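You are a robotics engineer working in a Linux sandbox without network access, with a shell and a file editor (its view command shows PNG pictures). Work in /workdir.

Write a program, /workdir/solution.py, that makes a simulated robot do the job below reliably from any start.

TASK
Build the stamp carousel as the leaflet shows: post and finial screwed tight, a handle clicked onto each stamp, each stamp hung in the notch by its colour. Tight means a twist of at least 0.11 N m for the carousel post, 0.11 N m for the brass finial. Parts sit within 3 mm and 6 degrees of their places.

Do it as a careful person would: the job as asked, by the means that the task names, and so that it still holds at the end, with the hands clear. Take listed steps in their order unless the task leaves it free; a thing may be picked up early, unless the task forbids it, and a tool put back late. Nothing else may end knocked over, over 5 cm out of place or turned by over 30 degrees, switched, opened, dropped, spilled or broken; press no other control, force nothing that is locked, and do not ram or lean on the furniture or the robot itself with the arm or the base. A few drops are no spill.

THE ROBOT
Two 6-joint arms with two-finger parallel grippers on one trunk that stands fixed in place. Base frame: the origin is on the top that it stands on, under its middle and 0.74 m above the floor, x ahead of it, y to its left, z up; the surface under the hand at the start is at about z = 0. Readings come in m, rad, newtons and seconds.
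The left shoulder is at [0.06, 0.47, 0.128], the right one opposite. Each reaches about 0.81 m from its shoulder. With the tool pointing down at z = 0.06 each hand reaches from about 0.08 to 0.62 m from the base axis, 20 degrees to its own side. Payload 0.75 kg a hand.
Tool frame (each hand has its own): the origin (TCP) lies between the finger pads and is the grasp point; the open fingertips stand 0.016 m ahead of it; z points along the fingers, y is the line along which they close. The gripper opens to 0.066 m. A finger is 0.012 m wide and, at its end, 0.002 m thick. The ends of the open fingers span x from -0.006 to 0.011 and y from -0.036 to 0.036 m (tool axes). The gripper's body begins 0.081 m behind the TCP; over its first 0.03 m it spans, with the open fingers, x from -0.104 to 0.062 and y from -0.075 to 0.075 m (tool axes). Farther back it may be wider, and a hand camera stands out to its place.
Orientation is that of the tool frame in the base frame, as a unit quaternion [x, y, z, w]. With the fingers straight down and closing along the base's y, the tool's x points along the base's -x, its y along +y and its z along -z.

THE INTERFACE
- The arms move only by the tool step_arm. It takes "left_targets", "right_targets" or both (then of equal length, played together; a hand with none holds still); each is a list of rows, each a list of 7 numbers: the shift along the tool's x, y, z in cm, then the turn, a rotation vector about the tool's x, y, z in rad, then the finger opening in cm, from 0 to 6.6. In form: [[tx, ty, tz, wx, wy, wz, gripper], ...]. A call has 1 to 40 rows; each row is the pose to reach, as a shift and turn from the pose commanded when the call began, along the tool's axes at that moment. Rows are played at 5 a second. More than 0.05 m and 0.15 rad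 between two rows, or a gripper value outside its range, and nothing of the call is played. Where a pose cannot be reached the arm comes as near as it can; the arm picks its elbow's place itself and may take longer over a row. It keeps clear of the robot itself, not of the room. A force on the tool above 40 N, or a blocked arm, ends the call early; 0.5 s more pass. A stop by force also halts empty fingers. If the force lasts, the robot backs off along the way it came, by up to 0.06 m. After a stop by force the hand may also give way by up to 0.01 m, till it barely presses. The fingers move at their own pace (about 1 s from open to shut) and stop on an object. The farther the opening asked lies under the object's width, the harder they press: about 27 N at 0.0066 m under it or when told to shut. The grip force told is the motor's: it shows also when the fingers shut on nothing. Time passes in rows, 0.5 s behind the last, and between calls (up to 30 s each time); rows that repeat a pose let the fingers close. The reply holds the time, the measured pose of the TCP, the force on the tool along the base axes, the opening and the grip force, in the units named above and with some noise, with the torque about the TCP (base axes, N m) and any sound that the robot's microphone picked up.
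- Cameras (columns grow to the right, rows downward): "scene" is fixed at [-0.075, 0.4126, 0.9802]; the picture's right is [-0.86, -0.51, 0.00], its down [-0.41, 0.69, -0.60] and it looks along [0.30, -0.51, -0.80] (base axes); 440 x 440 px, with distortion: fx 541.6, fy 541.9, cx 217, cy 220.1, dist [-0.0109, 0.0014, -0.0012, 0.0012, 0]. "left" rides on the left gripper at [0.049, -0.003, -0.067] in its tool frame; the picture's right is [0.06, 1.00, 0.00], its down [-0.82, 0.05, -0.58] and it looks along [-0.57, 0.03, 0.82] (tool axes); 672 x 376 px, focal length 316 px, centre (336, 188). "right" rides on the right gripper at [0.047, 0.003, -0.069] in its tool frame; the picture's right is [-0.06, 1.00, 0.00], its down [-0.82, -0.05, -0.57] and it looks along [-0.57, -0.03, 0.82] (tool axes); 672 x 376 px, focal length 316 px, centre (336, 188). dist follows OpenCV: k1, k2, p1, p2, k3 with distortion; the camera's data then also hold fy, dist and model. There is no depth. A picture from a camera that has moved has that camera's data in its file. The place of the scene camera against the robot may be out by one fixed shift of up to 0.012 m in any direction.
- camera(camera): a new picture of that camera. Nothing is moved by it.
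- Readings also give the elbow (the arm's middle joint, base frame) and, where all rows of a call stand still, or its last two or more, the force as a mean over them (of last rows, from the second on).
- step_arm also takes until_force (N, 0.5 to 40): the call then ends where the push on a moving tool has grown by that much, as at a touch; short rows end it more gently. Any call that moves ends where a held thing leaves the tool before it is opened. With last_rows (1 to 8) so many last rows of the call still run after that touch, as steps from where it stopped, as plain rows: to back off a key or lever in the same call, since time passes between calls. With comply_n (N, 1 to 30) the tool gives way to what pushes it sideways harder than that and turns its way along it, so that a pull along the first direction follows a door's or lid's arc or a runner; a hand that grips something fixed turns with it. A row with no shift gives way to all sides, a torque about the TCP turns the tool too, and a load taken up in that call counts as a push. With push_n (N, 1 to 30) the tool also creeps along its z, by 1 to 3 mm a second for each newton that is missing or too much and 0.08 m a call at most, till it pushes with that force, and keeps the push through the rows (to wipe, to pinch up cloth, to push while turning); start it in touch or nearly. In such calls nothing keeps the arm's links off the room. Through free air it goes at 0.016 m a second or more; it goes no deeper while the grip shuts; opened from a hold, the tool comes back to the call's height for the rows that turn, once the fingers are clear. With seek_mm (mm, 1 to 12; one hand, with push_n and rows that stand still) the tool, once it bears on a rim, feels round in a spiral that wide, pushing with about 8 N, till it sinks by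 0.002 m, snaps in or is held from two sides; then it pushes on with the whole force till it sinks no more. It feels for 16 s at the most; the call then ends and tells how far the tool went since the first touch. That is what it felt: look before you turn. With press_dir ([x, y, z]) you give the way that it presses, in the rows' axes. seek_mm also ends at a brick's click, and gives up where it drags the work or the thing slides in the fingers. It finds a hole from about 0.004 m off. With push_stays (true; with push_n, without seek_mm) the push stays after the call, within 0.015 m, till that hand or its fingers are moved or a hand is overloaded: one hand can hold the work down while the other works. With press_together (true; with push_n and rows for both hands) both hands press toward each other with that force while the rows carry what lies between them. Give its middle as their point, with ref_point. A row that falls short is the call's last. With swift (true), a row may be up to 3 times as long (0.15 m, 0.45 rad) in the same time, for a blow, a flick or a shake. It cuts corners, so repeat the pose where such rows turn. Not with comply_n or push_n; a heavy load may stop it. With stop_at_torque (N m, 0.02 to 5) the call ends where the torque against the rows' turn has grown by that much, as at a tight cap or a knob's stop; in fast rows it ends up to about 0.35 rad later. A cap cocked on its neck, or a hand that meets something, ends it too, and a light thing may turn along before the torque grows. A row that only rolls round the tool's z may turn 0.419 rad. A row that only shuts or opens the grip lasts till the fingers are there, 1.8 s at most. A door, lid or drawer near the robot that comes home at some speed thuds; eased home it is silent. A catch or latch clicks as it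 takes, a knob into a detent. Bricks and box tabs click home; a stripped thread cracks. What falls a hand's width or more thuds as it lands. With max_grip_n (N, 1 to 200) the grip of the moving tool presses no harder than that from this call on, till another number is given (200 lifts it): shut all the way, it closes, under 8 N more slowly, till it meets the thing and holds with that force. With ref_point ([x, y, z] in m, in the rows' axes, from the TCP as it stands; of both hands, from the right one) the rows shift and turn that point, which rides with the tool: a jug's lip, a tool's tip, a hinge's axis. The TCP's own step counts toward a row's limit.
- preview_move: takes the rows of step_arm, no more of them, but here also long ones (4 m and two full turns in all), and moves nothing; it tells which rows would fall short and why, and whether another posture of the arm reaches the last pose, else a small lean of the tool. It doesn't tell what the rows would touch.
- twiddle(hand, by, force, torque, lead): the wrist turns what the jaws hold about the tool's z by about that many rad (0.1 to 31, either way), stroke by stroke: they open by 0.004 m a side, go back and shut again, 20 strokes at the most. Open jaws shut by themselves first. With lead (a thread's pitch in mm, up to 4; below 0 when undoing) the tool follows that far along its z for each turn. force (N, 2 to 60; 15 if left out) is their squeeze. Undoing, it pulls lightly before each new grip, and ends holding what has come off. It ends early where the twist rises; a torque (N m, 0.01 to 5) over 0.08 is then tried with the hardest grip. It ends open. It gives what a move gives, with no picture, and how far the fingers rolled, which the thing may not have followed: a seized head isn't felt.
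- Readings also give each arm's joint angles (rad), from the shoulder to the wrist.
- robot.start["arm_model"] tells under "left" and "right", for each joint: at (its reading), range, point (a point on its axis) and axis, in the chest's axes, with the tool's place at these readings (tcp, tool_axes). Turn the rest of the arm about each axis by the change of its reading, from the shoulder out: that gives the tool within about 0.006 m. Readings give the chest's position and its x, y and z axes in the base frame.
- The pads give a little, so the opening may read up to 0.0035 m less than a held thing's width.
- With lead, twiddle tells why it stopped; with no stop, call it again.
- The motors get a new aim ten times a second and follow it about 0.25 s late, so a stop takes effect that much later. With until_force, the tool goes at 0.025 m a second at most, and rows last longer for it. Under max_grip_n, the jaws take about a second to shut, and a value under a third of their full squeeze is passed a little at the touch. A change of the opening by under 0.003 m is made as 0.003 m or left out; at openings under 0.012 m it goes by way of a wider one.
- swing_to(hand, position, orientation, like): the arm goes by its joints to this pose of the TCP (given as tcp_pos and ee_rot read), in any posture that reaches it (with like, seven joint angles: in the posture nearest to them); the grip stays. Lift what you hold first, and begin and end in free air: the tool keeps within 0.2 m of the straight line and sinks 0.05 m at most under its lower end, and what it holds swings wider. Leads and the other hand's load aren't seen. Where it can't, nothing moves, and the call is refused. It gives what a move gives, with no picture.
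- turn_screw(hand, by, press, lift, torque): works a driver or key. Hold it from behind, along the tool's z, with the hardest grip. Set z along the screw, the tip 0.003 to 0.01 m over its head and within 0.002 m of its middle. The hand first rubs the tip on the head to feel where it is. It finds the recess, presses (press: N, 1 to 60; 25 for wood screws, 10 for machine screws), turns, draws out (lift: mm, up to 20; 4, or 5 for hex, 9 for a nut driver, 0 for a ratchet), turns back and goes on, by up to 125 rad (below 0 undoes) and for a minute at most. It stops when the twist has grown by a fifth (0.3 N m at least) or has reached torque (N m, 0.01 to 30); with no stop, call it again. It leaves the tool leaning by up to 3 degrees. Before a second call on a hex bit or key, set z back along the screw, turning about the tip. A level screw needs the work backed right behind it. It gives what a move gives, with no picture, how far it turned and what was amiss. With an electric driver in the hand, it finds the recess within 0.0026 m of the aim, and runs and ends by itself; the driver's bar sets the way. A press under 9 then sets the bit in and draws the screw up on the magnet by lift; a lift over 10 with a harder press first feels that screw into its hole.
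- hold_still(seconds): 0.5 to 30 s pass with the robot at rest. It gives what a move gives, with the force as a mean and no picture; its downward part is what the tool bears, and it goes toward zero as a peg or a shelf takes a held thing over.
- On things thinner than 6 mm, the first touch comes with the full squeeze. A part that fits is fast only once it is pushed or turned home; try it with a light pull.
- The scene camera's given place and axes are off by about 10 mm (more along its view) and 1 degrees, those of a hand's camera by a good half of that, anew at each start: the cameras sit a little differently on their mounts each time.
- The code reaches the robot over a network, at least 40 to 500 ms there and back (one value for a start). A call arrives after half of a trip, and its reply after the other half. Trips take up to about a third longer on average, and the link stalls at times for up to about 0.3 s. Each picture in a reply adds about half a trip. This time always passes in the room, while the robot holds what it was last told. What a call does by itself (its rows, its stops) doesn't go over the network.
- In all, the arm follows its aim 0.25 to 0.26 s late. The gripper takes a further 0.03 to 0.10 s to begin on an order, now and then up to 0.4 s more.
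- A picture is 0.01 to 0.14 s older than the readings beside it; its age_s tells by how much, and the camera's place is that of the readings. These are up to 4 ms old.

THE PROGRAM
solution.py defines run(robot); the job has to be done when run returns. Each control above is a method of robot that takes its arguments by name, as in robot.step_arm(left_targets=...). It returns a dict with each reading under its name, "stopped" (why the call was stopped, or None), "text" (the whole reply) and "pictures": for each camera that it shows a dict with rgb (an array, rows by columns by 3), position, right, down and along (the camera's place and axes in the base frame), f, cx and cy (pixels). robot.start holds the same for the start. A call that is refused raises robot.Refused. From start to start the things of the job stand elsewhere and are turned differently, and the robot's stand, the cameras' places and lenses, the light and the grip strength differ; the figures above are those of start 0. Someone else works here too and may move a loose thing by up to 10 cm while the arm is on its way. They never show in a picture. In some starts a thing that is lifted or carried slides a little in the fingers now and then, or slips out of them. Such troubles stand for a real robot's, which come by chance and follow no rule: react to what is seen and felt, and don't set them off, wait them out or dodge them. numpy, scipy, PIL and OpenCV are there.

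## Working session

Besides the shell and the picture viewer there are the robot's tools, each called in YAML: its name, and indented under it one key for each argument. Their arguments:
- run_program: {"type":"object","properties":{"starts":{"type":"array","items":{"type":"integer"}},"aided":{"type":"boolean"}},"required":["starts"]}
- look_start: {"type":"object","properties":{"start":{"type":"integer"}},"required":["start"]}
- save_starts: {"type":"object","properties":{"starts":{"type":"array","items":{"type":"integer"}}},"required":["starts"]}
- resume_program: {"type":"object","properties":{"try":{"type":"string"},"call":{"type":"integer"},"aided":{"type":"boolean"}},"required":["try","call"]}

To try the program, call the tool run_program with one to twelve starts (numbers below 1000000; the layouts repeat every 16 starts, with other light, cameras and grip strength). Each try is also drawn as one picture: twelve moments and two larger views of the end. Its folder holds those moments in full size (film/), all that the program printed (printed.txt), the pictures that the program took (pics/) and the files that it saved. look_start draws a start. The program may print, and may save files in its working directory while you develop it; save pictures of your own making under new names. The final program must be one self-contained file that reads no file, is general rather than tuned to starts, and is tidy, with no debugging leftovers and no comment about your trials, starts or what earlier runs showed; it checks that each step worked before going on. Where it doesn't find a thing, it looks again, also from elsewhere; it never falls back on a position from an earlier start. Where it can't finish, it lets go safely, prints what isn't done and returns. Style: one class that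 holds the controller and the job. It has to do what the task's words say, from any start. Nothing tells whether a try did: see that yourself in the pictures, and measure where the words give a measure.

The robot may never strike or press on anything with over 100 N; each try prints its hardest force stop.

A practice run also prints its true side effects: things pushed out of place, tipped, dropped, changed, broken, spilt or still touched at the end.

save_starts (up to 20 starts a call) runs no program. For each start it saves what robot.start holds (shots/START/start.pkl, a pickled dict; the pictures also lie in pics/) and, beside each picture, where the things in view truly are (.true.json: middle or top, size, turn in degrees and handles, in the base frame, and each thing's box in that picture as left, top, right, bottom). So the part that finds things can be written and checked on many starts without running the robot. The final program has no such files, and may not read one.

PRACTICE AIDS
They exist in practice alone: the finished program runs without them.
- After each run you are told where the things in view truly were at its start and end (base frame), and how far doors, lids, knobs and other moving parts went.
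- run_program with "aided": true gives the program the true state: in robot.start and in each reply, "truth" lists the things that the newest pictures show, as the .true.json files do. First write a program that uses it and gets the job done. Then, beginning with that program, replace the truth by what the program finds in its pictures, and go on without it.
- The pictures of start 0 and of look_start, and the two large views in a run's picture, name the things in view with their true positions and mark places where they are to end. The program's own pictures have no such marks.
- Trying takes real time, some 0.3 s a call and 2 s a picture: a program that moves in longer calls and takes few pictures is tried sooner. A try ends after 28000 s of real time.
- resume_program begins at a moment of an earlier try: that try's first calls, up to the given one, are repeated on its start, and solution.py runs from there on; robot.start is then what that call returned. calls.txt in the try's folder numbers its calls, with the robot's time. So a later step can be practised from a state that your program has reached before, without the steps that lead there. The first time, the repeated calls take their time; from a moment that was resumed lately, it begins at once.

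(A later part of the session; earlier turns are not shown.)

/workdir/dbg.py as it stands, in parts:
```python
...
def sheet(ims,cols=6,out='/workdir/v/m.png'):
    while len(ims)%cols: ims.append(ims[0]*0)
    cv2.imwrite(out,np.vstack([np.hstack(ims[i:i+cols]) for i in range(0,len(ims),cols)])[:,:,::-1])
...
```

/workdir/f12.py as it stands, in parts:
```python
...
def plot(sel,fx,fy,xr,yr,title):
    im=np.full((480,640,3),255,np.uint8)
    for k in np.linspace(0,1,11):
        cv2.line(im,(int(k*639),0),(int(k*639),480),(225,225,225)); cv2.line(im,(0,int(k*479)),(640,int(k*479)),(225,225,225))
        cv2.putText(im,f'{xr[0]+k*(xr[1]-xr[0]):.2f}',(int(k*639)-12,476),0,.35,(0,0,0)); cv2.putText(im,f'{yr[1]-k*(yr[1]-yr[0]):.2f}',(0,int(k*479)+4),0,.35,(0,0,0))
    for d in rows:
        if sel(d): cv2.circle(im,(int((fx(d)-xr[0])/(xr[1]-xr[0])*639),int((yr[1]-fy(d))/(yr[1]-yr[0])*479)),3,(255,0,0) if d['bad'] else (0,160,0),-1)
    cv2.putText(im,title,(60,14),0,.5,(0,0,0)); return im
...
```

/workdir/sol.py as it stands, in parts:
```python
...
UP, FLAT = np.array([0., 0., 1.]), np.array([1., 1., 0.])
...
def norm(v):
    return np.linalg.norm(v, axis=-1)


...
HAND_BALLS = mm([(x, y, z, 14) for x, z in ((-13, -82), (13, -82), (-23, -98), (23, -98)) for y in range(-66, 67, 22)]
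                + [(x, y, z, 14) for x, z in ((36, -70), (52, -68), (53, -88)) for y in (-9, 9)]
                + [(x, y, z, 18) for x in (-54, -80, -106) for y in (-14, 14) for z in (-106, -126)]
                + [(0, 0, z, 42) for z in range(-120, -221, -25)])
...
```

```bash
cd /workdir && cat src/k_look.py src/m_job.py
```

```text
    # ---- looking again

    def keep(self, view):
        """Adds a picture to the calibration and brings the places of the things in it up to date."""
        seen = []
        for thing in self.things:
            found = thing.spot and self.refit(view, thing, .005, (10, 6, 3, 2))
            if plain(found):
                self.note(view, thing, found)
                seen.append(thing)
        self.views.append(Record(arm=view.arm, q=view.q, load=view.load, sightings=view.sightings, chain=view.chain, eye=view.eye, R=view.R))
        self.adjust((6, 3))
        place_camera(view)
        for thing in seen:
            found = self.refit(view, thing, .005, (10, 6, 3, 2))
            if plain(found, .6) and (norm(found.moved[:2]) > .0015 + .006 * norm(found.o - view.eye) or norm(cross(found.a, thing.a)) > .1):
                del view.sightings[thing.spot.index]
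                self.note(view, self.put(thing, found.o, found.a), found)
        return view

    def spot(self, view, thing):
        """The thing as this picture shows it, also if it has shifted a little."""
        for leeway, reaches, least in ((.003, (8, 5, 3, 2), .5), (.01, (24, 14, 8, 4, 2, 2), .7)):
            found = self.refit(view, thing, leeway, reaches)
            if found and found.score > least:
                return found
        self.doubts.append(core_of(thing))
        raise Trouble(f'the {thing.kind} is not where it was')

    def need(self, *things):
        if not all(thing.known for thing in things):
            raise Trouble(f"the {' and the '.join(thing.kind for thing in things if not thing.known)} cannot be found")

    def tour(self, twist=0.):
        """Pictures of the whole table, by one arm after the other."""
        views = []
        for arm in self.arms:
            self.use(arm)
            arm.opening = OPEN
            for goal in (station(arm, pose, twist) for pose in SURVEY[arm.name]):
                if goal is not None:
                    self.travel(arm, goal)
                    views.append(self.snap(arm))
        return views

    def shows(self, views, thing):
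        """Whether one of these pictures shows a thing where it should be."""
        nearest = sorted(views, key=lambda view: norm(view.eye - thing.o))
        return any(plain(self.refit(view, thing, .005, (8, 5, 3, 2)), .6) for view in nearest)

    def check_seat(self, views, thing, seat):
        """Notes whether a part sits on the carousel, as it also may after slipping from the hand."""
        self.forget(thing)
        if self.shows(views, Record(kind=thing.kind, o=self.anchor.o * FLAT + rot_z(self.wheel_yaw) @ seat, a=UP, block=thing.block)):
            self.seat(thing, seat)
        else:
            thing.done = False

    def review(self):
        """Looks over the table again, each time from other angles: drops what is not where it was and finds what is missing."""
        views = [self.keep(view) for view in self.tour((0, .6, -.6)[self.reviews % 3])]
        self.reviews += 1
        for view in views:
            place_camera(view)
        for thing in self.things:
            if thing.spot and (self.doubted(thing) or not self.shows(views, thing)):
                self.forget(thing)
        self.find(self.anchor.kind, views)
        if self.anchor.known and self.shows(views, self.anchor):
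            fitted = [(thing, UP * FITS[thing.kind][1:].mean()) for thing, base in zip(self.parts[1:4], self.parts)
                      if base.done and not thing.done and thing is not self.anchor]
            for thing, seat in fitted + [(handle, notch_of(handle.block.kind)) for handle in self.handles if handle.block]:
                if not thing.spot:
                    self.check_seat(views, thing, seat)
        for handle in self.handles:
            if not handle.known and handle.seat is None:
                handle.block = None
        self.take_stock(views)
        for thing in self.missing():
            if thing is not self.anchor:
                thing.o = NOWHERE
        self.map_clutter(views)

    def measure_hold(self, view):
        """Finds how the part sits in the hand, also if it has slid or swung, and tells where that puts it in the room."""
        hold, chain = view.arm.held, view.chain
        frame, expected, block = np.kron(np.eye(2), chain.R), in_room(hold.first, chain), hold.thing.block

        def fitted(place, spread, reaches):
            if hold.kind == 'wheel':
                return fit_wheel(view, place, frame * np.square([.003, .001, .003, .03, .1, .3]) @ frame.T, solids_of([]))
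            pieces = [place, block_of(place, block.kind)] if block else [place]
            return fit([view], pieces, frame * np.square(spread) @ frame.T, solids_of([]), reaches)

        found = fitted(expected, [.002, .001, .001, .015, .04, .01], (12, 7, 4, 2, 2))
        if not found or found.sharp.mean() < .7 or abs(found.moved @ frame)[2] > .0015:
            starts = [shifted(expected, chain.p, np.r_[UP * slide, chain.R[:, 1] * swing])
                      for slide in (0, -.005, -.01, .007, .014) for swing in (0, .3, -.3, .6, -.6, 1, -1, 1.4, -1.4)]
            tries = (fitted(start, [.004, .001, .005, .03, .2, .1], (20, 12, 7, 4, 2, 2)) for start in starts)
            slid = max((result for result in tries if result and result.sharp.mean() > .65), default=None,
                       key=lambda result: (result.sharp - .4).sum() * (1 - .15 * norm(result.a - expected.a)))
            if slid and (not found or (slid.sharp - .4).sum() > 1.1 * (found.sharp - .4).sum()):
                found, hold.first = slid, Record(kind=hold.kind, o=(slid.o - chain.p) @ chain.R, a=slid.a @ chain.R)
        hold.seen = bool(found and found.sharp.mean() > .4)
        if hold.seen:
            hold.o, hold.a = (found.o - chain.p) @ chain.R, found.a @ chain.R
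        return in_room(hold, chain)

    def check_hold(self, view):
        """The same, for work that cannot go on by a guess."""
        held = self.measure_hold(view)
        if not view.arm.held.seen:
            raise Trouble(f'the {held.kind} cannot be made out in the hand')
        return held

    # ---- the job

    def survey(self):
        views = self.tour()
        self.map_room(views)
        for view in views:
            view.image = view.free = None

    def clear_foot(self):
        """Moves away the loose parts that could not be reached under the wheel; and the foot, if it stands out of reach."""
        small, self.site = [self.post, self.finial] + self.blocks + self.handles, None
        if not self.suits(self.foot.o * FLAT):
            cells = CELLS[::5, ::5].reshape(-1, 3)
            cells = cells[self.room_at(cells, self.scene(self.foot, *small)) > .08]
            prices = norm(cells - self.foot.o) + sum(.02 * (norm(cells - thing.o) < .12) for thing in small)
            self.site = next((site for site in cells[np.argsort(prices)] if self.suits(site, .12)), None)
        for thing in small:
            least = .145 if thing.kind == 'handle' else .115 if thing is not self.post else .09 * (self.site is not None)
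            if thing.spot and norm((core_of(thing) - (self.foot.o if self.site is None else self.site)) * FLAT) < least:
                self.relocate([thing])
        if self.site is not None:
            self.relocate([self.foot])
            self.site = None

    def screw_on(self, thing):
        """Post or finial."""
        arm, (_, rest, home) = self.right, FITS[thing.kind]
        self.need(self.anchor, thing)
        if thing.seat is None:
            if thing is self.post:
                self.clear_foot()
            self.fetch([thing])
            self.insert(self.anchor)
            arm.held = None
            self.seat(thing, UP * rest)
            self.bear_down(arm)
        else:
            self.use(arm)
            arm.opening = OPEN
            self.go(arm, thing.o * FLAT + UP * (top_of(thing) + .035), facing(heading(thing.o - arm.shoulder)))
        self.screw(thing)
        self.seat(thing, UP * home)
        self.release(arm, .05, thing)
        found = self.refit(self.keep(self.snap(arm)), thing, .009, (12, 8, 5, 3, 2))
        if plain(found, .7) and found.o[2] > rest - .001:
            raise Trouble(f'the {thing.kind} has not gone down its thread')
        thing.done = True

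    def put_wheel_on(self):
        arm = self.right
        self.need(self.anchor, self.wheel)
        if self.wheel.seat is None:
            self.use(arm)
            arm.opening = OPEN
            self.go(arm, *self.grip_over(hold_of('wheel'), self.foot))
            view = self.keep(self.snap(arm))
            post = self.spot(view, self.post)
            tip = (post.o + post.a * .1 - view.eye) @ view.R
            self.fetch([self.wheel])
            place_camera(view)
            self.thread_wheel(view.eye + view.R @ tip, view.chain.R)
            self.release(arm, .05)
            self.seat(self.wheel, UP * FITS['wheel'][2])
            self.spot(self.keep(self.snap(arm)), self.wheel)
        self.wheel.done = True

    def handle_of(self, block):
        return next((handle for handle in self.handles if handle.block is block), None)

    def make_stamp(self, block):
        """Stands a handle on a block."""
        arm = self.right
        for _ in range(3):
            over = Record(o=block.o + UP * BLOCK_TOP, a=UP)
            if upright(block) and block.o[2] < .005 and self.best_grip(arm, hold_of('handle'), over, self.scene(block), 1.6):
                break
            self.relocate([block])
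        loose = [handle for handle in self.handles if handle.known and not handle.block]
        if not loose:
            raise Trouble('no handle can be found')
        self.fetch(loose)
        handle = arm.held.thing
        self.insert(block)
        place = self.release(arm, .04)
        handle.block, block.done = block, False
        self.put(handle, place.o * FLAT + UP * BLOCK_TOP)

    def check_notches(self, view):
        """Sees how well the hung stamps sit, as far as this picture shows them."""
        shift = self.spot(view, self.wheel).o - self.wheel.o
        for handle in self.handles:
            found = handle.seat is not None and self.refit(view, handle, .008, (10, 6, 3, 2))
            if found and found.shown > .6:
                miss = (core_of(found) - shift - core_of(handle)) * FLAT
                handle.done = found.score > .5 and norm(miss) < .0022 and norm(found.a[:2]) < .07

    def inspect(self):
        """Looks down on the wheel from two sides."""
        arm = self.right
        self.need(self.wheel)
        self.use(arm)
        arm.opening = OPEN
        for toward in heading(self.wheel.o - arm.shoulder) + np.array([-1.2, 1.2]):
            self.go(arm, self.wheel.o * FLAT - level(toward) * .04 + UP * .2, facing(toward, -.15))
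            self.check_notches(self.keep(self.snap(arm)))

    def hang(self, handle):
        """Takes a stamp by its head, slides it into the notch of its colour and lets it down; or rights one that sits badly."""
        arm, scene, options = self.right, self.scene(handle, handle.block), []
        for hold in (hold_of('handle', lean) for lean in np.radians([0, 15, -15, 28, -28])):
            give = self.notch_grip(handle, hold)
            take = give if handle.seat is not None else upright(handle) and self.best_grip(arm, hold, handle, scene, 4)
            if take and give:
                options.append((take.cost + give.cost + 2 * abs(hold.lean), take, give))
        if not options and handle.seat is None:
            return self.relocate([handle])
        if not options:
            raise Trouble('the notch is out of reach')
        _, take, give = min(options, key=lambda option: option[0])
        if handle.seat is None:
            self.pick(take)
            give = self.notch_grip(handle, arm.held) or give
            self.go(arm, give.p, give.R)
        else:
            take.p, take.place = take.p + handle.o - take.place.o, handle
            self.pick(take, .005)
        self.slide_in(handle)
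        self.lower_held(arm, NOTCH[2] - .002)
        self.release(arm, .04)
        self.seat(handle, notch_of(handle.block.kind))
        self.check_notches(self.keep(self.snap(arm)))

    def add_stamp(self, block):
        for _ in range(7):
            self.need(self.wheel, block)
            handle = self.handle_of(block)
            if not handle:
                self.make_stamp(block)
            elif handle.done:
                return
            elif upright(handle) and not block.done:
                self.click(handle)
            else:
                self.hang(handle)
        raise Trouble(f'the {block.kind} stamp is not hung yet')

    def free_hands(self):
        """Backs both hands out of what they were doing, and empties them."""
        for arm in self.arms:
            if arm.held:
                self.grip(arm, 0)
                retreat, arm.held.retreat = arm.held.retreat, None
                if retreat:
                    self.line(arm, *retreat, .01)
                self.set_down(arm, True)
            elif not arm.parked:
                self.grip(arm, max(arm.opening, arm.width + .012))
                self.rise(arm, .04)

    def attempt(self, step, tries=6):
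        """Does a step. After any trouble the hands are freed and the table is looked over before anything else is done."""
        for count in range(tries):
            self.whim = level(2.4 * count) * (.4 if count else 0)
            try:
                if self.shaken:
                    self.free_hands()
                    if self.views:
                        self.review()
                self.shaken = False
                step()
                return True
            except (Trouble, self.robot.Refused) as trouble:
                print('Trouble:', trouble)
                self.shaken = True
        return False

    def build(self):
        """The leaflet's steps in their order."""
        frame = self.survey, partial(self.screw_on, self.post), self.put_wheel_on, partial(self.screw_on, self.finial)
        if all(self.attempt(step) for step in frame):
            for _ in range(3):
                if self.attempt(self.inspect) and all(handle.done for handle in self.handles):
                    break
                for block in self.blocks:
                    self.attempt(partial(self.add_stamp, block))

    def run(self):
        self.build()
        for arm in self.arms:
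            self.attempt(partial(self.park, arm))
        undone = [f'the {thing.kind}' for thing in self.parts[1:4] if not thing.done]
        undone += [f'the {block.kind} stamp' for block in self.blocks if not any(h.done and h.block is block for h in self.handles)]
        print('Not done: ' + ', '.join(undone) if undone else 'The carousel is built.')


def run(robot):
    Carousel(robot).run()
```

```bash
cd /workdir && cat src/l_hand.py; cat mk.py trace.txt ed.py
```

```text
    # ---- handling

    def pick(self, grip, height=.025):
        """Looks at a part from close by, takes it as planned and lifts it a little."""
        arm, hold, thing, model = grip.arm, grip.hold, grip.place, PARTS[grip.hold.kind]
        self.use(arm)
        arm.opening, p, R = grip.opening, grip.p, grip.R
        lift = upward(R) * max(.03, top_of(thing) - (p + R[:, 2] * .016)[2] + .014)
        back = next((back for back in (.02, .01) if solve(arm, p + lift - R[:, 2] * back, R) is not None), 0)
        self.go(arm, p + lift - R[:, 2] * back, R)
        for _ in range(3):
            found = self.spot(self.keep(self.snap(arm)), thing)
            if norm(core_of(found) - (grip.p + grip.R @ (hold.o + hold.a * model.core[1]))) > .012 or found.a @ grip.R @ hold.a < .95:
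                raise Trouble(f'the {thing.kind} has been moved')
            origin, axis = (core_of(found) * FLAT + UP * thing.o[2], UP) if thing.a[2] > .999 else (found.o, found.a)
            (p, R), before = bring(hold, origin, axis, grip.R), p
            self.settle(arm, p + lift, R, .0015, 2)
            if norm(p - before) < .004:
                break
        if self.settle(arm, p, R, .0015, 2, .012) @ unit(lift) > .004:
            raise Trouble(f'the fingers do not get down round the {thing.kind}')
        self.grip(arm, 0)
        if not model.width[0] < arm.width < model.width[1] + .01 * abs(hold.skew):
            raise Trouble(f'the fingers have missed the {thing.kind}')
        now = true_chain(arm, arm.q)
        arm.held = Record(kind=thing.kind, thing=thing, o=(origin - now.p) @ now.R, a=axis @ now.R, skew=0, price=0, retreat=None)
        arm.held.o[1] -= (arm.held.o + arm.held.a * model.grasp[0])[1]
        arm.held.first = Record(**vars(arm.held))
        loose, thing.o = thing.seat is None, NOWHERE
        self.forget(thing)
        self.rise(arm, height, .012)
        if thing.block and loose:
            self.check_stamp(arm, Record(o=origin, a=axis))

    def check_stamp(self, arm, before):
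        """Makes sure that the block has come up with its handle."""
        view, handle = self.snap(arm), arm.held.thing
        held, block = in_room(arm.held, view.chain), handle.block
        lifted, left = (fit([view], [block_of(place, block.kind)], [.002] * 3 + [.03] * 3, solids_of([held]), (8, 5, 3, 2))
                        for place in (held, before))
        if left and left.score > max(.5, lifted.score if lifted else 0):
            handle.block, block.done = None, False
            self.put(block, left.o, left.a)
            raise Trouble(f'the handle has come off the {block.kind} block')
        self.measure_hold(view)

    def held_height(self, arm):
        return in_room(arm.held, true_chain(arm, arm.q)).o[2]

    def lower(self, arm, floor, step=.004):
        """Lowers the tool in short steps till it has sunk to this height or sinks no more; tells by how much it fell short."""
        now = start = true_chain(arm, arm.q)
        while now.p[2] > floor + .001:
            before = now.p[2]
            self.line(arm, start.p * FLAT + UP * max(before - step, floor - .001), start.R, touching=True)
            now = true_chain(arm, arm.q)
            if before - now.p[2] < .0009:
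                break
        return now.p[2] - floor

    def lower_held(self, arm, height):
        """The same for the bottom of the part in the hand."""
        return self.lower(arm, true_chain(arm, arm.q).p[2] + height - self.held_height(arm))

    def release(self, arm, opening, place=None):
        """Stops pressing, lets go and lifts the fingers off the part; tells where that was."""
        now = true_chain(arm, arm.q)
        place, arm.held = place or in_room(arm.held, now), None
        self.press(arm, 0)
        self.grip(arm, opening)
        self.rise(arm, max(.035, top_of(place) - (now.p + now.R[:, 2] * .016)[2] + .018), .015)
        return place

    def set_down(self, arm, standing):
        """Sets what the hand holds on a free place; lying if it cannot be stood."""
        hold, thing, scene = arm.held, arm.held.thing, self.scene()
        places = self.free_places(hold.kind, BLOCK_TOP if thing.block else 0, standing, scene)
        for _ in range(3):
            grip = self.best_place(arm, hold, places, scene)
            if not grip:
                break
            self.go(arm, grip.p + UP * .02, grip.R)
            self.measure_hold(self.snap(arm))
            p, R = bring(hold, grip.place.o, grip.place.a, grip.R)
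            q = solve(arm, p, R)
            if q is not None and norm(rotvec(R @ grip.R.T)) < .4 and self.gaps(scene, true_chain(arm, q), hand_balls(40)).min() > 0:
                self.settle(arm, p + UP * .003, R, .0015, 2, .012)
                if self.lower(arm, p[2] - .002) < .008:
                    place = self.release(arm, grip.opening)
                    self.put(thing, place.o * FLAT + UP * grip.place.o[2], grip.place.a)
                    return self.keep(self.snap(arm))
                self.rise(arm, .03)
                places = [place for place in places if norm(place.o - grip.place.o) > .05]
        return self.set_down(arm, False) if standing and hold.kind not in ('foot', 'wheel') else self.let_go(arm)

    def let_go(self, arm):
        """Lowers what the hand holds to the mat just as it hangs."""
        poses = [solve(arm, place.o + UP * .11, facing(heading(place.o - arm.shoulder)))
                 for place in self.free_places(arm.held.kind, 0, True, self.scene())]
        self.travel(arm, next((q for q in poses if q is not None), station(arm, REST[arm.name])))
        self.lower(arm, .02)
        raise Trouble(f'the {self.release(arm, .05).kind} could not be set down as planned')

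    def relocate(self, things):
        """Moves one of these like things to where the right arm can go on with it."""
        for self.least_gap in (.0015, -.001, -.004):
            move = self.best_move(things)
            if move:
                break
        self.least_gap = .0015
        if not move:
            raise Trouble(f'no {things[0].kind} can be taken where it is')
        self.pick(move[0])
        self.set_down(move[0].arm, move[1])

    def fetch(self, things):
        """Takes one of these like things from above with the right hand, after standing it within reach if need be."""
        for _ in range(4):
            grips = [self.top_grip(thing, 3) for thing in things if upright(thing)]
            if any(grips):
                return self.pick(min(filter(None, grips), key=lambda grip: grip.cost))
            self.relocate(things)
        raise Trouble(f'no {things[0].kind} could be stood up within reach')

    # ---- fitting

    def grip_over(self, hold, base):
        """The pose in which the right hand has a part over the pin that it goes onto."""
        rim, rest, _ = FITS[hold.kind]
        over = Record(o=base.o * FLAT + UP * (rim + .016), a=UP)
        grip = self.best_grip(self.right, hold, over, self.scene(), via=UP * (rest - rim - .016), roll=-2 * (hold.kind in PITCH))
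        if not grip:
            raise Trouble(f'the {hold.kind} cannot be brought over the {base.kind}')
        return grip.p, grip.R

    def align(self, locate, ledge):
        """Brings the part in the right hand just above this height, over the point that locate finds in a picture."""
        arm = self.right
        for clearance in (.008, .004, .003, .003, .003):
            view = self.snap(arm)
            held, target = self.check_hold(view), locate(view) * FLAT
            if norm(held.o * FLAT - target) < .0006 and held.o[2] < ledge + .006:
                break
            self.line(arm, *bring(arm.held, target + UP * (ledge + clearance), UP, view.chain.R))

    def insert(self, base):
        """Puts the part in the right hand onto the pin that stands on this base."""
        arm, hold = self.right, self.right.held
        (rim, rest, _), over = FITS[hold.kind], self.grip_over(hold, base)
        self.go(arm, *over)
        hold.retreat = over
        for offset in SPIRAL * .0012:
            self.align(lambda view: core_of(self.spot(view, base)) + offset, rim)
            self.lower_held(arm, rest - .001)
            if self.measure_hold(self.snap(arm)).o[2] < rest + .003:
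                return
            self.rise(arm, rim + .006 - self.held_height(arm), .01)
        raise Trouble(f'the {hold.kind} does not go onto the {base.kind}')

    def thread_wheel(self, tip, R):
        """Lowers the wheel onto the post, which it hides, and feels round where it is caught on the tip or the shoulder."""
        arm, (ledge, rest, _) = self.right, FITS['wheel']
        over, offsets = bring(arm.held, tip * FLAT + UP * (ledge + .016), UP, R), list(SPIRAL * .0035)
        self.go(arm, *over)
        arm.held.retreat = over
        while offsets:
            aim = tip + offsets.pop(0)
            self.align(lambda view: aim, ledge)
            self.lower_held(arm, rest - .011)
            held = self.measure_hold(self.snap(arm))
            if held.o[2] < rest - .007:
                break
            if held.o[2] < rest + .003:
                return
            if held.o[2] < ledge - .006:
                ledge, tip, offsets = held.o[2], held.o, list(SPIRAL[1:] * .0018)
            self.rise(arm, ledge + .005 - self.held_height(arm), .01)
        raise Trouble('the wheel does not go onto the post')

    def regrip(self, thing, roll):
        """Takes a new grip on a part that sits on the carousel's axis, and presses it down so that the foot stays still."""
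        arm, model = self.right, PARTS[thing.kind]
        self.press(arm, 0)
        self.grip(arm, model.width[1] + .01)
        self.roll(arm, roll - arm.q[5])
        view = self.keep(self.snap(arm))
        origin = self.spot(view, self.anchor).o * FLAT + UP * (FITS[thing.kind][2] + .001)
        p, R = bring(hold_of(thing.kind), origin, UP, view.chain.R)
        for _ in range(2):
            self.settle(arm, p, R, .0015)
            self.grip(arm, 0)
            if model.width[0] < arm.width < model.width[1]:
                return self.bear_down(arm)
            self.grip(arm, model.width[1] + .01)
            p = p + UP * .002
        raise Trouble(f'the fingers have missed the {thing.kind}')

    def bear_down(self, arm):
        now = true_chain(arm, arm.q)
        self.line(arm, now.p - UP * .003, now.R, touching=True)

    def tighten(self, thing):
        """Turns a part on in small steps with a fresh grip; tells whether the twist rose well above what counts as tight."""
        self.regrip(thing, .5)
        firm = 0
        for step in range(14):
            self.roll(self.right, .1, step=.035)
            torque = self.reply['right_torque'][2]
            firm += torque > .16
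            if firm > 4 or firm > 1 and torque > .24:
                return True
            if step > 6 and torque < .11:
                break
        return False

    def screw(self, thing):
        """Turns a part stroke by stroke till it is tight."""
        arm, (_, rest, home), lead = self.right, FITS[thing.kind], PITCH[thing.kind] / (2 * np.pi)
        turned = 0.
        for _ in range(24):
            if arm.q[5] > 2 or arm.opening:
                self.regrip(thing, -2.75)
            before = arm.q[5]
            stop = self.roll(arm, 2.75 - before, (2.75 - before) * lead, stop_at_torque=.13)
            turned += arm.q[5] - before
            if (stop or self.reply['right_torque'][2] > .11) and self.tighten(thing):
                return
            if turned * lead > 2.5 * (rest - home):
                break
        raise Trouble(f'the {thing.kind} does not get tight')

    def click(self, handle):
        """Presses a handle that stands on its block home with the shut fingers."""
        arm, tips = self.right, Record(kind='handle', o=mm([3.5, 0, 16 + 56]), a=-UP, skew=0, price=0)
        grip = self.best_grip(arm, tips, handle, self.scene(handle, handle.block))
        if not grip:
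            return self.relocate([handle])
        self.use(arm)
        arm.opening = grip.opening
        self.go(arm, grip.p + UP * .018, grip.R)
        found = self.spot(self.keep(self.snap(arm)), handle)
        p, R = bring(tips, (found.o + found.a * .05) * FLAT + UP * BLOCK_TOP, UP, grip.R)
        self.grip(arm, 0)
        self.settle(arm, p + UP * .004, R)
        self.lower(arm, p[2] - .001)
        for force in (10, 15, 20, 25, 29):
            self.press(arm, force - 4, force, force)
            if 'snap' in str(self.reply.get('heard')):
                break
        self.press(arm, force / 2, 0)
        self.rise(arm, .02)
        handle.block.done = True

    def notch(self, handle, radius, wheel):
        """Where a stamp's handle hovers, this far out, on its way into the notch of its colour."""
        outward = unit(rot_z(self.wheel_yaw) @ notch_of(handle.block.kind) * FLAT)
        return Record(kind='handle', o=wheel.o * FLAT + outward * radius + UP * (NOTCH[2] + HOVER), a=UP, outward=outward)

    def notch_grip(self, handle, hold):
        entry = self.notch(handle, .1, self.wheel)
        return self.best_grip(self.right, hold, entry, self.scene(handle, handle.block), via=entry.outward * -.04, toward=entry.outward * -.8)

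    def slide_in(self, handle):
        """Guides the neck of the stamp in the right hand to the end of its notch."""
        arm, hold = self.right, self.right.held
        for _ in range(10):
            view = self.snap(arm)
            held, wheel = self.check_hold(view), self.spot(view, self.wheel)
            entry = self.notch(handle, .1, wheel)
            neck = held.o + held.a * .025 - wheel.o
            radius, aside = neck @ entry.outward, abs(cross(entry.outward, neck)[2])
            if aside > .025:
                raise Trouble('the wheel has been turned')
            hold.retreat = bring(hold, entry.o, UP, view.chain.R)
            if radius < NOTCH[0] + .0007 and aside < .002:
                return
            ready = radius < .078 or radius < .088 and aside < .0012 and abs(held.o[2] - entry.o[2]) < .002
            goal = max(radius - .016, NOTCH[0] - .002) if ready else max(radius - .012, .085)
            self.line(arm, *bring(hold, self.notch(handle, goal, wheel).o, UP, view.chain.R), .007, goal < .07)
        raise Trouble('the stamp does not go into its notch')

"""mk.py [script [state]] -> solution.py with the trace; mk.py final -> clean"""
import sys,build
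s=open('/workdir/sol.py').read()
if sys.argv[1:]!=['final']:
    s+=open('/workdir/trace.txt').read()+f'SCRIPT={(sys.argv[1:] or ["c.run()"])[0]!r}\nRESUME={(sys.argv[2:] or [""])[0]!r}\n'
open('/workdir/solution.py','w').write(s); compile(s,'solution.py','exec')


# ======== development trace (not part of the final program)
import pickle as _pk, time as _tm, traceback as _tb
_log = open('trace.log', 'w'); _say = print
def print(*a, **k):
    _say(*a, file=_log, flush=True)
    if str(a[0]).startswith(('Trouble', 'Not done', 'The car', 'clock', 'TRUE')): _say(f'#{_R[0].n}', *[str(x)[:400 if str(a[0]) == 'TRUE' else 90] for x in a], flush=True)
_R = []
np.set_printoptions(precision=1, suppress=True, linewidth=250, sign=' ')
class _Rec:
    def __init__(s, robot):
        s.r = robot; s.start = robot.start; s.Refused = robot.Refused; s.f = open('log.pkl', 'wb'); s.n = 0; s.truth = []; s.dump('start', {}, robot.start); _R.append(s)
    def dump(s, n, k, r):
        r = dict(r); pics = {}
        for key, p in (r.get('pictures') or {}).items():
            p = dict(p); p['png'] = cv2.imencode('.png', p.pop('rgb')[:, :, ::-1])[1].tobytes(); pics[key] = p
        r['pictures'] = pics; _pk.dump((n, k, r), s.f); s.f.flush()
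    def __getattr__(s, name):
        def call(**kw):
            s.n += 1; r = getattr(s.r, name)(**kw); s.dump(name, kw, r); s.truth = r.get('truth') or s.truth
            if name != 'camera':
                t = r['text'].split('chest axes')[-1].split('\n')[1:] + [l for l in r['text'].split('\n') if 'out of reach' in l]; t = [l for l in t if not l.startswith('truth') and not l.startswith('stops so far')]
                if t: print(f'      #{s.n} TEXT', ' / '.join(t)[:330])
            return r
        return call
_depth = [0]
def _t(x):
    if isinstance(x, np.ndarray): return str(x * 1e3) if x.shape == (3,) else ''
    if isinstance(x, (float, np.floating)): return f'{x * 1e3:.1f}'
    if isinstance(x, list): return '[' + ','.join(_t(y) for y in x) + ']'
    if hasattr(x, 'image'): return ''
    if hasattr(x, 'shoulder'): return x.name[0].upper()
    if hasattr(x, 'hold'): return f'{x.arm.name[0].upper()} {_t(x.place)} lean{np.degrees(x.hold.lean):.0f} skew{x.hold.skew} price{x.hold.price:.1f} c{x.cost:.1f} open{x.opening * 1e3:.0f}'
    if hasattr(x, 'kind'): return f'{x.kind}{x.o * 1e3}' + (f'a{x.a * 100}' if x.a[2] < .9995 else '') + (f's{x.score:.2f}/{x.shown:.1f}' if hasattr(x, 'score') else '')
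    return '' if x is None else str(x)
def _wrap(name, before, after=None):
    f = getattr(Carousel, name)
    def g(self, *a, **k):
        head = lambda: f"{'  ' * _depth[0]}#{self.robot.n} t{self.reply['clock']:.0f} {name} " + ' '.join(_t(x) for x in a)
        if before:
            print(head(), flush=True)
        _depth[0] += 1
        try: r = f(self, *a, **k)
        finally: _depth[0] -= 1
        if after: print(head(), '->', after(self, a, r), flush=True)
        return r
    setattr(Carousel, name, g)
def _ckpt(name):
    f = getattr(Carousel, name)
    def g(self, *a):
        _pk.dump({k: v for k, v in vars(self).items() if k != 'robot'}, open(f'state{self.robot.n:04d}.pkl', 'wb')); return f(self, *a)
    setattr(Carousel, name, g)
_res = lambda c, a, r: _t(r)
for _n in 'survey clear_foot screw_on put_wheel_on make_stamp hang add_stamp free_hands review click screw tighten insert thread_wheel slide_in relocate set_down let_go pick inspect forget check_seat'.split(): _wrap(_n, True)
for _n in 'spot lower settle release'.split(): _wrap(_n, False, _res)
_wrap('measure_hold', False, lambda c, a, r: f'{_t(r)} in hand {(a[0].arm.held.o + a[0].arm.held.a * PARTS[r.kind].grasp[0]) * 1e3} w{a[0].arm.width * 1e3:.1f} {"" if a[0].arm.held.seen else "UNSEEN"}')
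_wrap('put', False, lambda c, a, r: '')
def _true(c):
    T = c.robot.truth; w = [t for t in T if 'wheel' in t['name']]; out = []
    for k, colour in enumerate(COLOURS):
        for t in T:
            if w and t['name'] == colour + ' stamp block' and t['centre'][2] > .04:
                d = (np.subtract(t['centre'], w[0]['centre'])) @ rot_z(np.radians(w[0]['yaw'] - 90 + 60 * k)) * 1e3
                out.append(f"{colour[:3]} r{d[0]:.0f} t{d[1]:.0f} z{d[2]:.0f} tilt{t.get('tilt')}")
    return '; '.join(out)
_wrap('check_notches', False, lambda c, a, r: f'yaw {np.degrees(c.wheel_yaw):.1f} ' + ' '.join(f"{h.block.kind[:3]}:{int(h.done)}" + (f"{_t(Record(kind='', o=(core_of(f) - core_of(h)) * FLAT, a=f.a, score=f.score, shown=f.shown))}" if f else '') for h in c.handles if h.seat is not None for f in [c.refit(a[0], h, .008, (10, 6, 3, 2))]) + ' TRUE ' + _true(c))
_wrap('roll', False, lambda c, a, r: f"q5 {a[0].q[5]:.2f} tq {c.reply['right_torque'][2]} {true_chain(a[0], a[0].q).p * 1e3} F{c.reply['right_contact_force']} w{a[0].width * 1e3:.1f}")
_wrap('press', False, lambda c, a, r: f"{true_chain(a[0], a[0].q).p * 1e3} F{c.reply[a[0].name + '_contact_force']}")
for _n in 'screw_on put_wheel_on inspect make_stamp hang click free_hands'.split(): _ckpt(_n)
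def run(robot):
    c = Carousel(_Rec(robot)); t0 = _tm.process_time()
    try:
        if RESUME:
            vars(c).update(_pk.load(open(RESUME, 'rb'))); c.read(robot.start); c.survey = lambda: None
        exec(SCRIPT)
    except Exception: _tb.print_exc(); _tb.print_exc(file=_log)
    if robot.start.get('truth'): c.robot.camera(camera='scene'); print('TRUE', _true(c))
    print('clock', c.reply['clock'], 'cpu', round(_tm.process_time() - t0), 'calls', c.robot.n)
def sub(f,a,b,n=1):
    f='/workdir/src/'+f; s=open(f).read(); assert a in s,(f,a); open(f,'w').write(s.replace(a,b) if n==0 else s.replace(a,b,n))
def between(f,a,b,new):
    f='/workdir/src/'+f; s=open(f).read(); i=s.index(a); j=s.index(b,i) if b else len(s); open(f,'w').write(s[:i]+new+s[j:])
```

```bash
cd /workdir && cat f11.py f12.py; tail -40 solution.py
```

```text
from rp import *
import re,collections
np.set_printoptions(precision=2)
D=[]
for s in (15,8,3):
    out,model=pickle.load(open(f'runs/028_start{s}/probe.pkl','rb')); D+=out
arm=Record(shoulder=np.array([.06,-.47,.128]))
if __name__=='__main__':
  print(model['right']['range'])
  k=collections.Counter(re.sub(r'[-0-9.]+','N',t)[:170] for *_,t in D)
  for t,n in k.most_common(8): print(n,t)
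  print([t for *_,t in D if 'body' in t][:2])
from f11 import *
rows=[]
for p,R,q,n,t in D:
    if t.startswith('REF'): continue
    m=re.search(r'fall short: row ([0-9, ]+)',t); bad=bool(m) and str(n) in m.group(1).replace(' ','').split(',')
    ch=forward(arm,q); b=hand_balls(32); P=ch.p+b[:,:3]@ch.R.T
    tips=ch.p+ch.R[:,2]*.016
    rows.append(dict(bad=bad,q=q,p=p,R=R,P=P,r=b[:,3],ch=ch,rad=norm((tips-arm.shoulder)*FLAT),tz=tips[2],radT=norm(p*FLAT),t=t,low=(P[:,2]-b[:,3]).min()))
def plot(sel,fx,fy,xr,yr,title):
    im=np.full((480,640,3),255,np.uint8)
    for k in np.linspace(0,1,11):
        cv2.line(im,(int(k*639),0),(int(k*639),480),(225,225,225)); cv2.line(im,(0,int(k*479)),(640,int(k*479)),(225,225,225))
        cv2.putText(im,f'{xr[0]+k*(xr[1]-xr[0]):.2f}',(int(k*639)-12,476),0,.35,(0,0,0)); cv2.putText(im,f'{yr[1]-k*(yr[1]-yr[0]):.2f}',(0,int(k*479)+4),0,.35,(0,0,0))
    for d in rows:
        if sel(d): cv2.circle(im,(int((fx(d)-xr[0])/(xr[1]-xr[0])*639),int((yr[1]-fy(d))/(yr[1]-yr[0])*479)),3,(255,0,0) if d['bad'] else (0,160,0),-1)
    cv2.putText(im,title,(60,14),0,.5,(0,0,0)); return im
if __name__=='__main__':
  base=lambda d:d['rad']<.25 and d['radT']>.24
  j=lambda:np.random.uniform(-.003,.003)
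  sheet([plot(base,lambda d:d['rad'],lambda d:d['q'][2],(.08,.24),(2,3),'tip radius / elbow'),
   plot(lambda d:base(d) and d['q'][2]<2.58,lambda d:d['rad'],lambda d:d['tz']+j(),(.08,.24),(-.01,.14),'tip radius / tip z, elbow<2.58'),
   plot(lambda d:base(d) and d['q'][2]<2.58 and d['tz']<.04,lambda d:d['rad'],lambda d:heading(d['p']-arm.shoulder),(.08,.24),(-.6,1.9),'tip radius / azimuth, low'),
   plot(lambda d:base(d) and d['rad']>.17,lambda d:d['q'][2],lambda d:d['q'][4],(2,3),(.3,2.3),'elbow / wrist, rad>.17'),
   plot(lambda d:d['radT']<.25 and d['rad']>.22,lambda d:solid_distance(d['P'],ROBOT[:1]).min() if 0 else (solid_distance(d['P'],ROBOT[:1])-d['r']).min(),lambda d:d['q'][0],(-.08,.12),(.9,1.9),'gap to trunk / swing'),
   plot(lambda d:d['radT']<.25 and d['rad']>.22,lambda d:(solid_distance(np.r_[d['P'],np.linspace(d['ch'].points[2],d['ch'].points[3],8)],ROBOT[:1])-np.r_[d['r'],[.04]*8]).min(),lambda d:d['q'][0],(-.08,.12),(.9,1.9),'gap incl forearm / swing')],3)
                if self.attempt(self.inspect) and all(handle.done for handle in self.handles):
                    break
                for block in self.blocks:
                    self.attempt(partial(self.add_stamp, block))

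    def run(self):
        self.build()
        for arm in self.arms:
            self.attempt(partial(self.park, arm))
        undone = [f'the {thing.kind}' for thing in self.parts[1:4] if not thing.done]
        undone += [f'the {block.kind} stamp' for block in self.blocks if not any(h.done and h.block is block for h in self.handles)]
        print('Not done: ' + ', '.join(undone) if undone else 'The carousel is built.')


def run(robot):
    Carousel(robot).run()


def run(robot):
    import pickle
    c = Carousel(robot); rng = np.random.default_rng(int(1e4 * robot.start['right_tcp_pos'][0]) + int(1e4 * abs(robot.start['left_contact_force'][0]))); out = []
    arm = c.right
    arm.limits = np.array(robot.start['arm_model']['right']['range'])[JOINTS] + [.03, -.03]
    start = forward(arm, arm.q)
    while len(out) < 450:
        if rng.random() < .7: p = arm.shoulder * FLAT + level(rng.uniform(-.6, 1.9)) * rng.uniform(.11, .22)
        else: p = level(rng.uniform(-1.6, .9)) * rng.uniform(.09, .24)
        p = p + UP * rng.choice([.016, .02, .03, .055, .075, .13])
        R = facing(rng.uniform(-np.pi, np.pi), rng.uniform(-1, 1) * rng.choice([0, .5, 1.1]))
        q = inverse(arm, p, R)
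        if np.isnan(q[0]) or abs(q[5]) > 2.8 or abs(q[3]) > 1.3 or q[4] < .35: continue
        high = inverse(arm, p + UP * .08 + unit((p - arm.shoulder) * FLAT) * .04, R)
        if np.isnan(high[0]): continue
        chains = [forward(arm, x) for x in subdivide(arm, [arm.q, high, q], .1, .35)]
        rows = [[*map(float, np.r_[(ch.p - start.p) @ start.R * 100, rotvec(start.R.T @ ch.R)]), 3.2] for ch in chains]
        try: text = robot.preview_move(right_targets=rows)['text']
        except robot.Refused as e: text = 'REFUSED ' + str(e)
        out.append((p, R, q, len(rows), text))
    pickle.dump((out, robot.start['arm_model']), open('probe.pkl', 'wb'))
    print(len(out))
```

```bash
cd /workdir && export OMP_NUM_THREADS=1 OPENBLAS_NUM_THREADS=1 && cat > f13.py <<'E'
from f12 import *
def seg(P,a,b):
    t=np.clip((P-a)@(b-a)/((b-a)@(b-a)),0,1); return norm(P-a-t[:,None]*(b-a))
for d in rows:
    ch=d['ch']; P,r=d['P'],d['r']; nf=len(P)-len(HAND_BALLS)
    sh,el=ch.points[1],ch.points[2]
    d['upper']=(seg(P,sh,el)-r).min(); d['upperF']=(seg(P[:nf],sh,el)-r[:nf]).min()
    d['axis']=(seg(P,sh*FLAT,sh)-r).min(); d['axisF']=(seg(P[:nf],sh*FLAT,sh)-r[:nf]).min()
    d['axisH']=(seg(P[nf:],sh*FLAT,sh)-r[nf:]).min()
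    d['fore']=(seg(P[nf:-5],el,ch.points[3])-r[nf:-5]).min()
    d['trunk']=(seg(P,0*UP,UP*.6)-r).min()
    d['trunkA']=(seg(np.linspace(el,ch.points[3],8),0*UP,UP*.6)).min()
    d['trunkE']=norm(el*FLAT); d['trunkW']=norm(ch.points[3]*FLAT)
base=lambda d:d['rad']<.25 and d['radT']>.24
tr=lambda d:d['radT']<.25 and d['rad']>.22
if __name__=='__main__':
  sheet([plot(base,lambda d:d['axis'],lambda d:d['upper'],(-.02,.22),(-.02,.22),'axis / upper'),
   plot(base,lambda d:d['axisH'],lambda d:d['axisF'],(-.02,.22),(-.02,.22),'axisH / axisF'),
   plot(lambda d:base(d) and d['upper']>.08 and d['axis']>.08,lambda d:d['q'][0],lambda d:d['q'][2],(-1,2),(2,3),'swing / elbow, far'),
   plot(tr,lambda d:d['trunk'],lambda d:d['q'][0],(-.02,.22),(.9,1.9),'trunk/swing'),
   plot(tr,lambda d:d['trunk'],lambda d:d['trunkA'],(-.02,.22),(0,.4),'trunk / arm'),
   plot(lambda d:base(d) and d['upper']>.08 and d['axis']>.08,lambda d:d['q'][1],lambda d:d['q'][4],(-1.5,1),(.3,2.3),'shoulder / wrist'),
   ],3)
E
python3 f13.py
```

```text
(no output)
```

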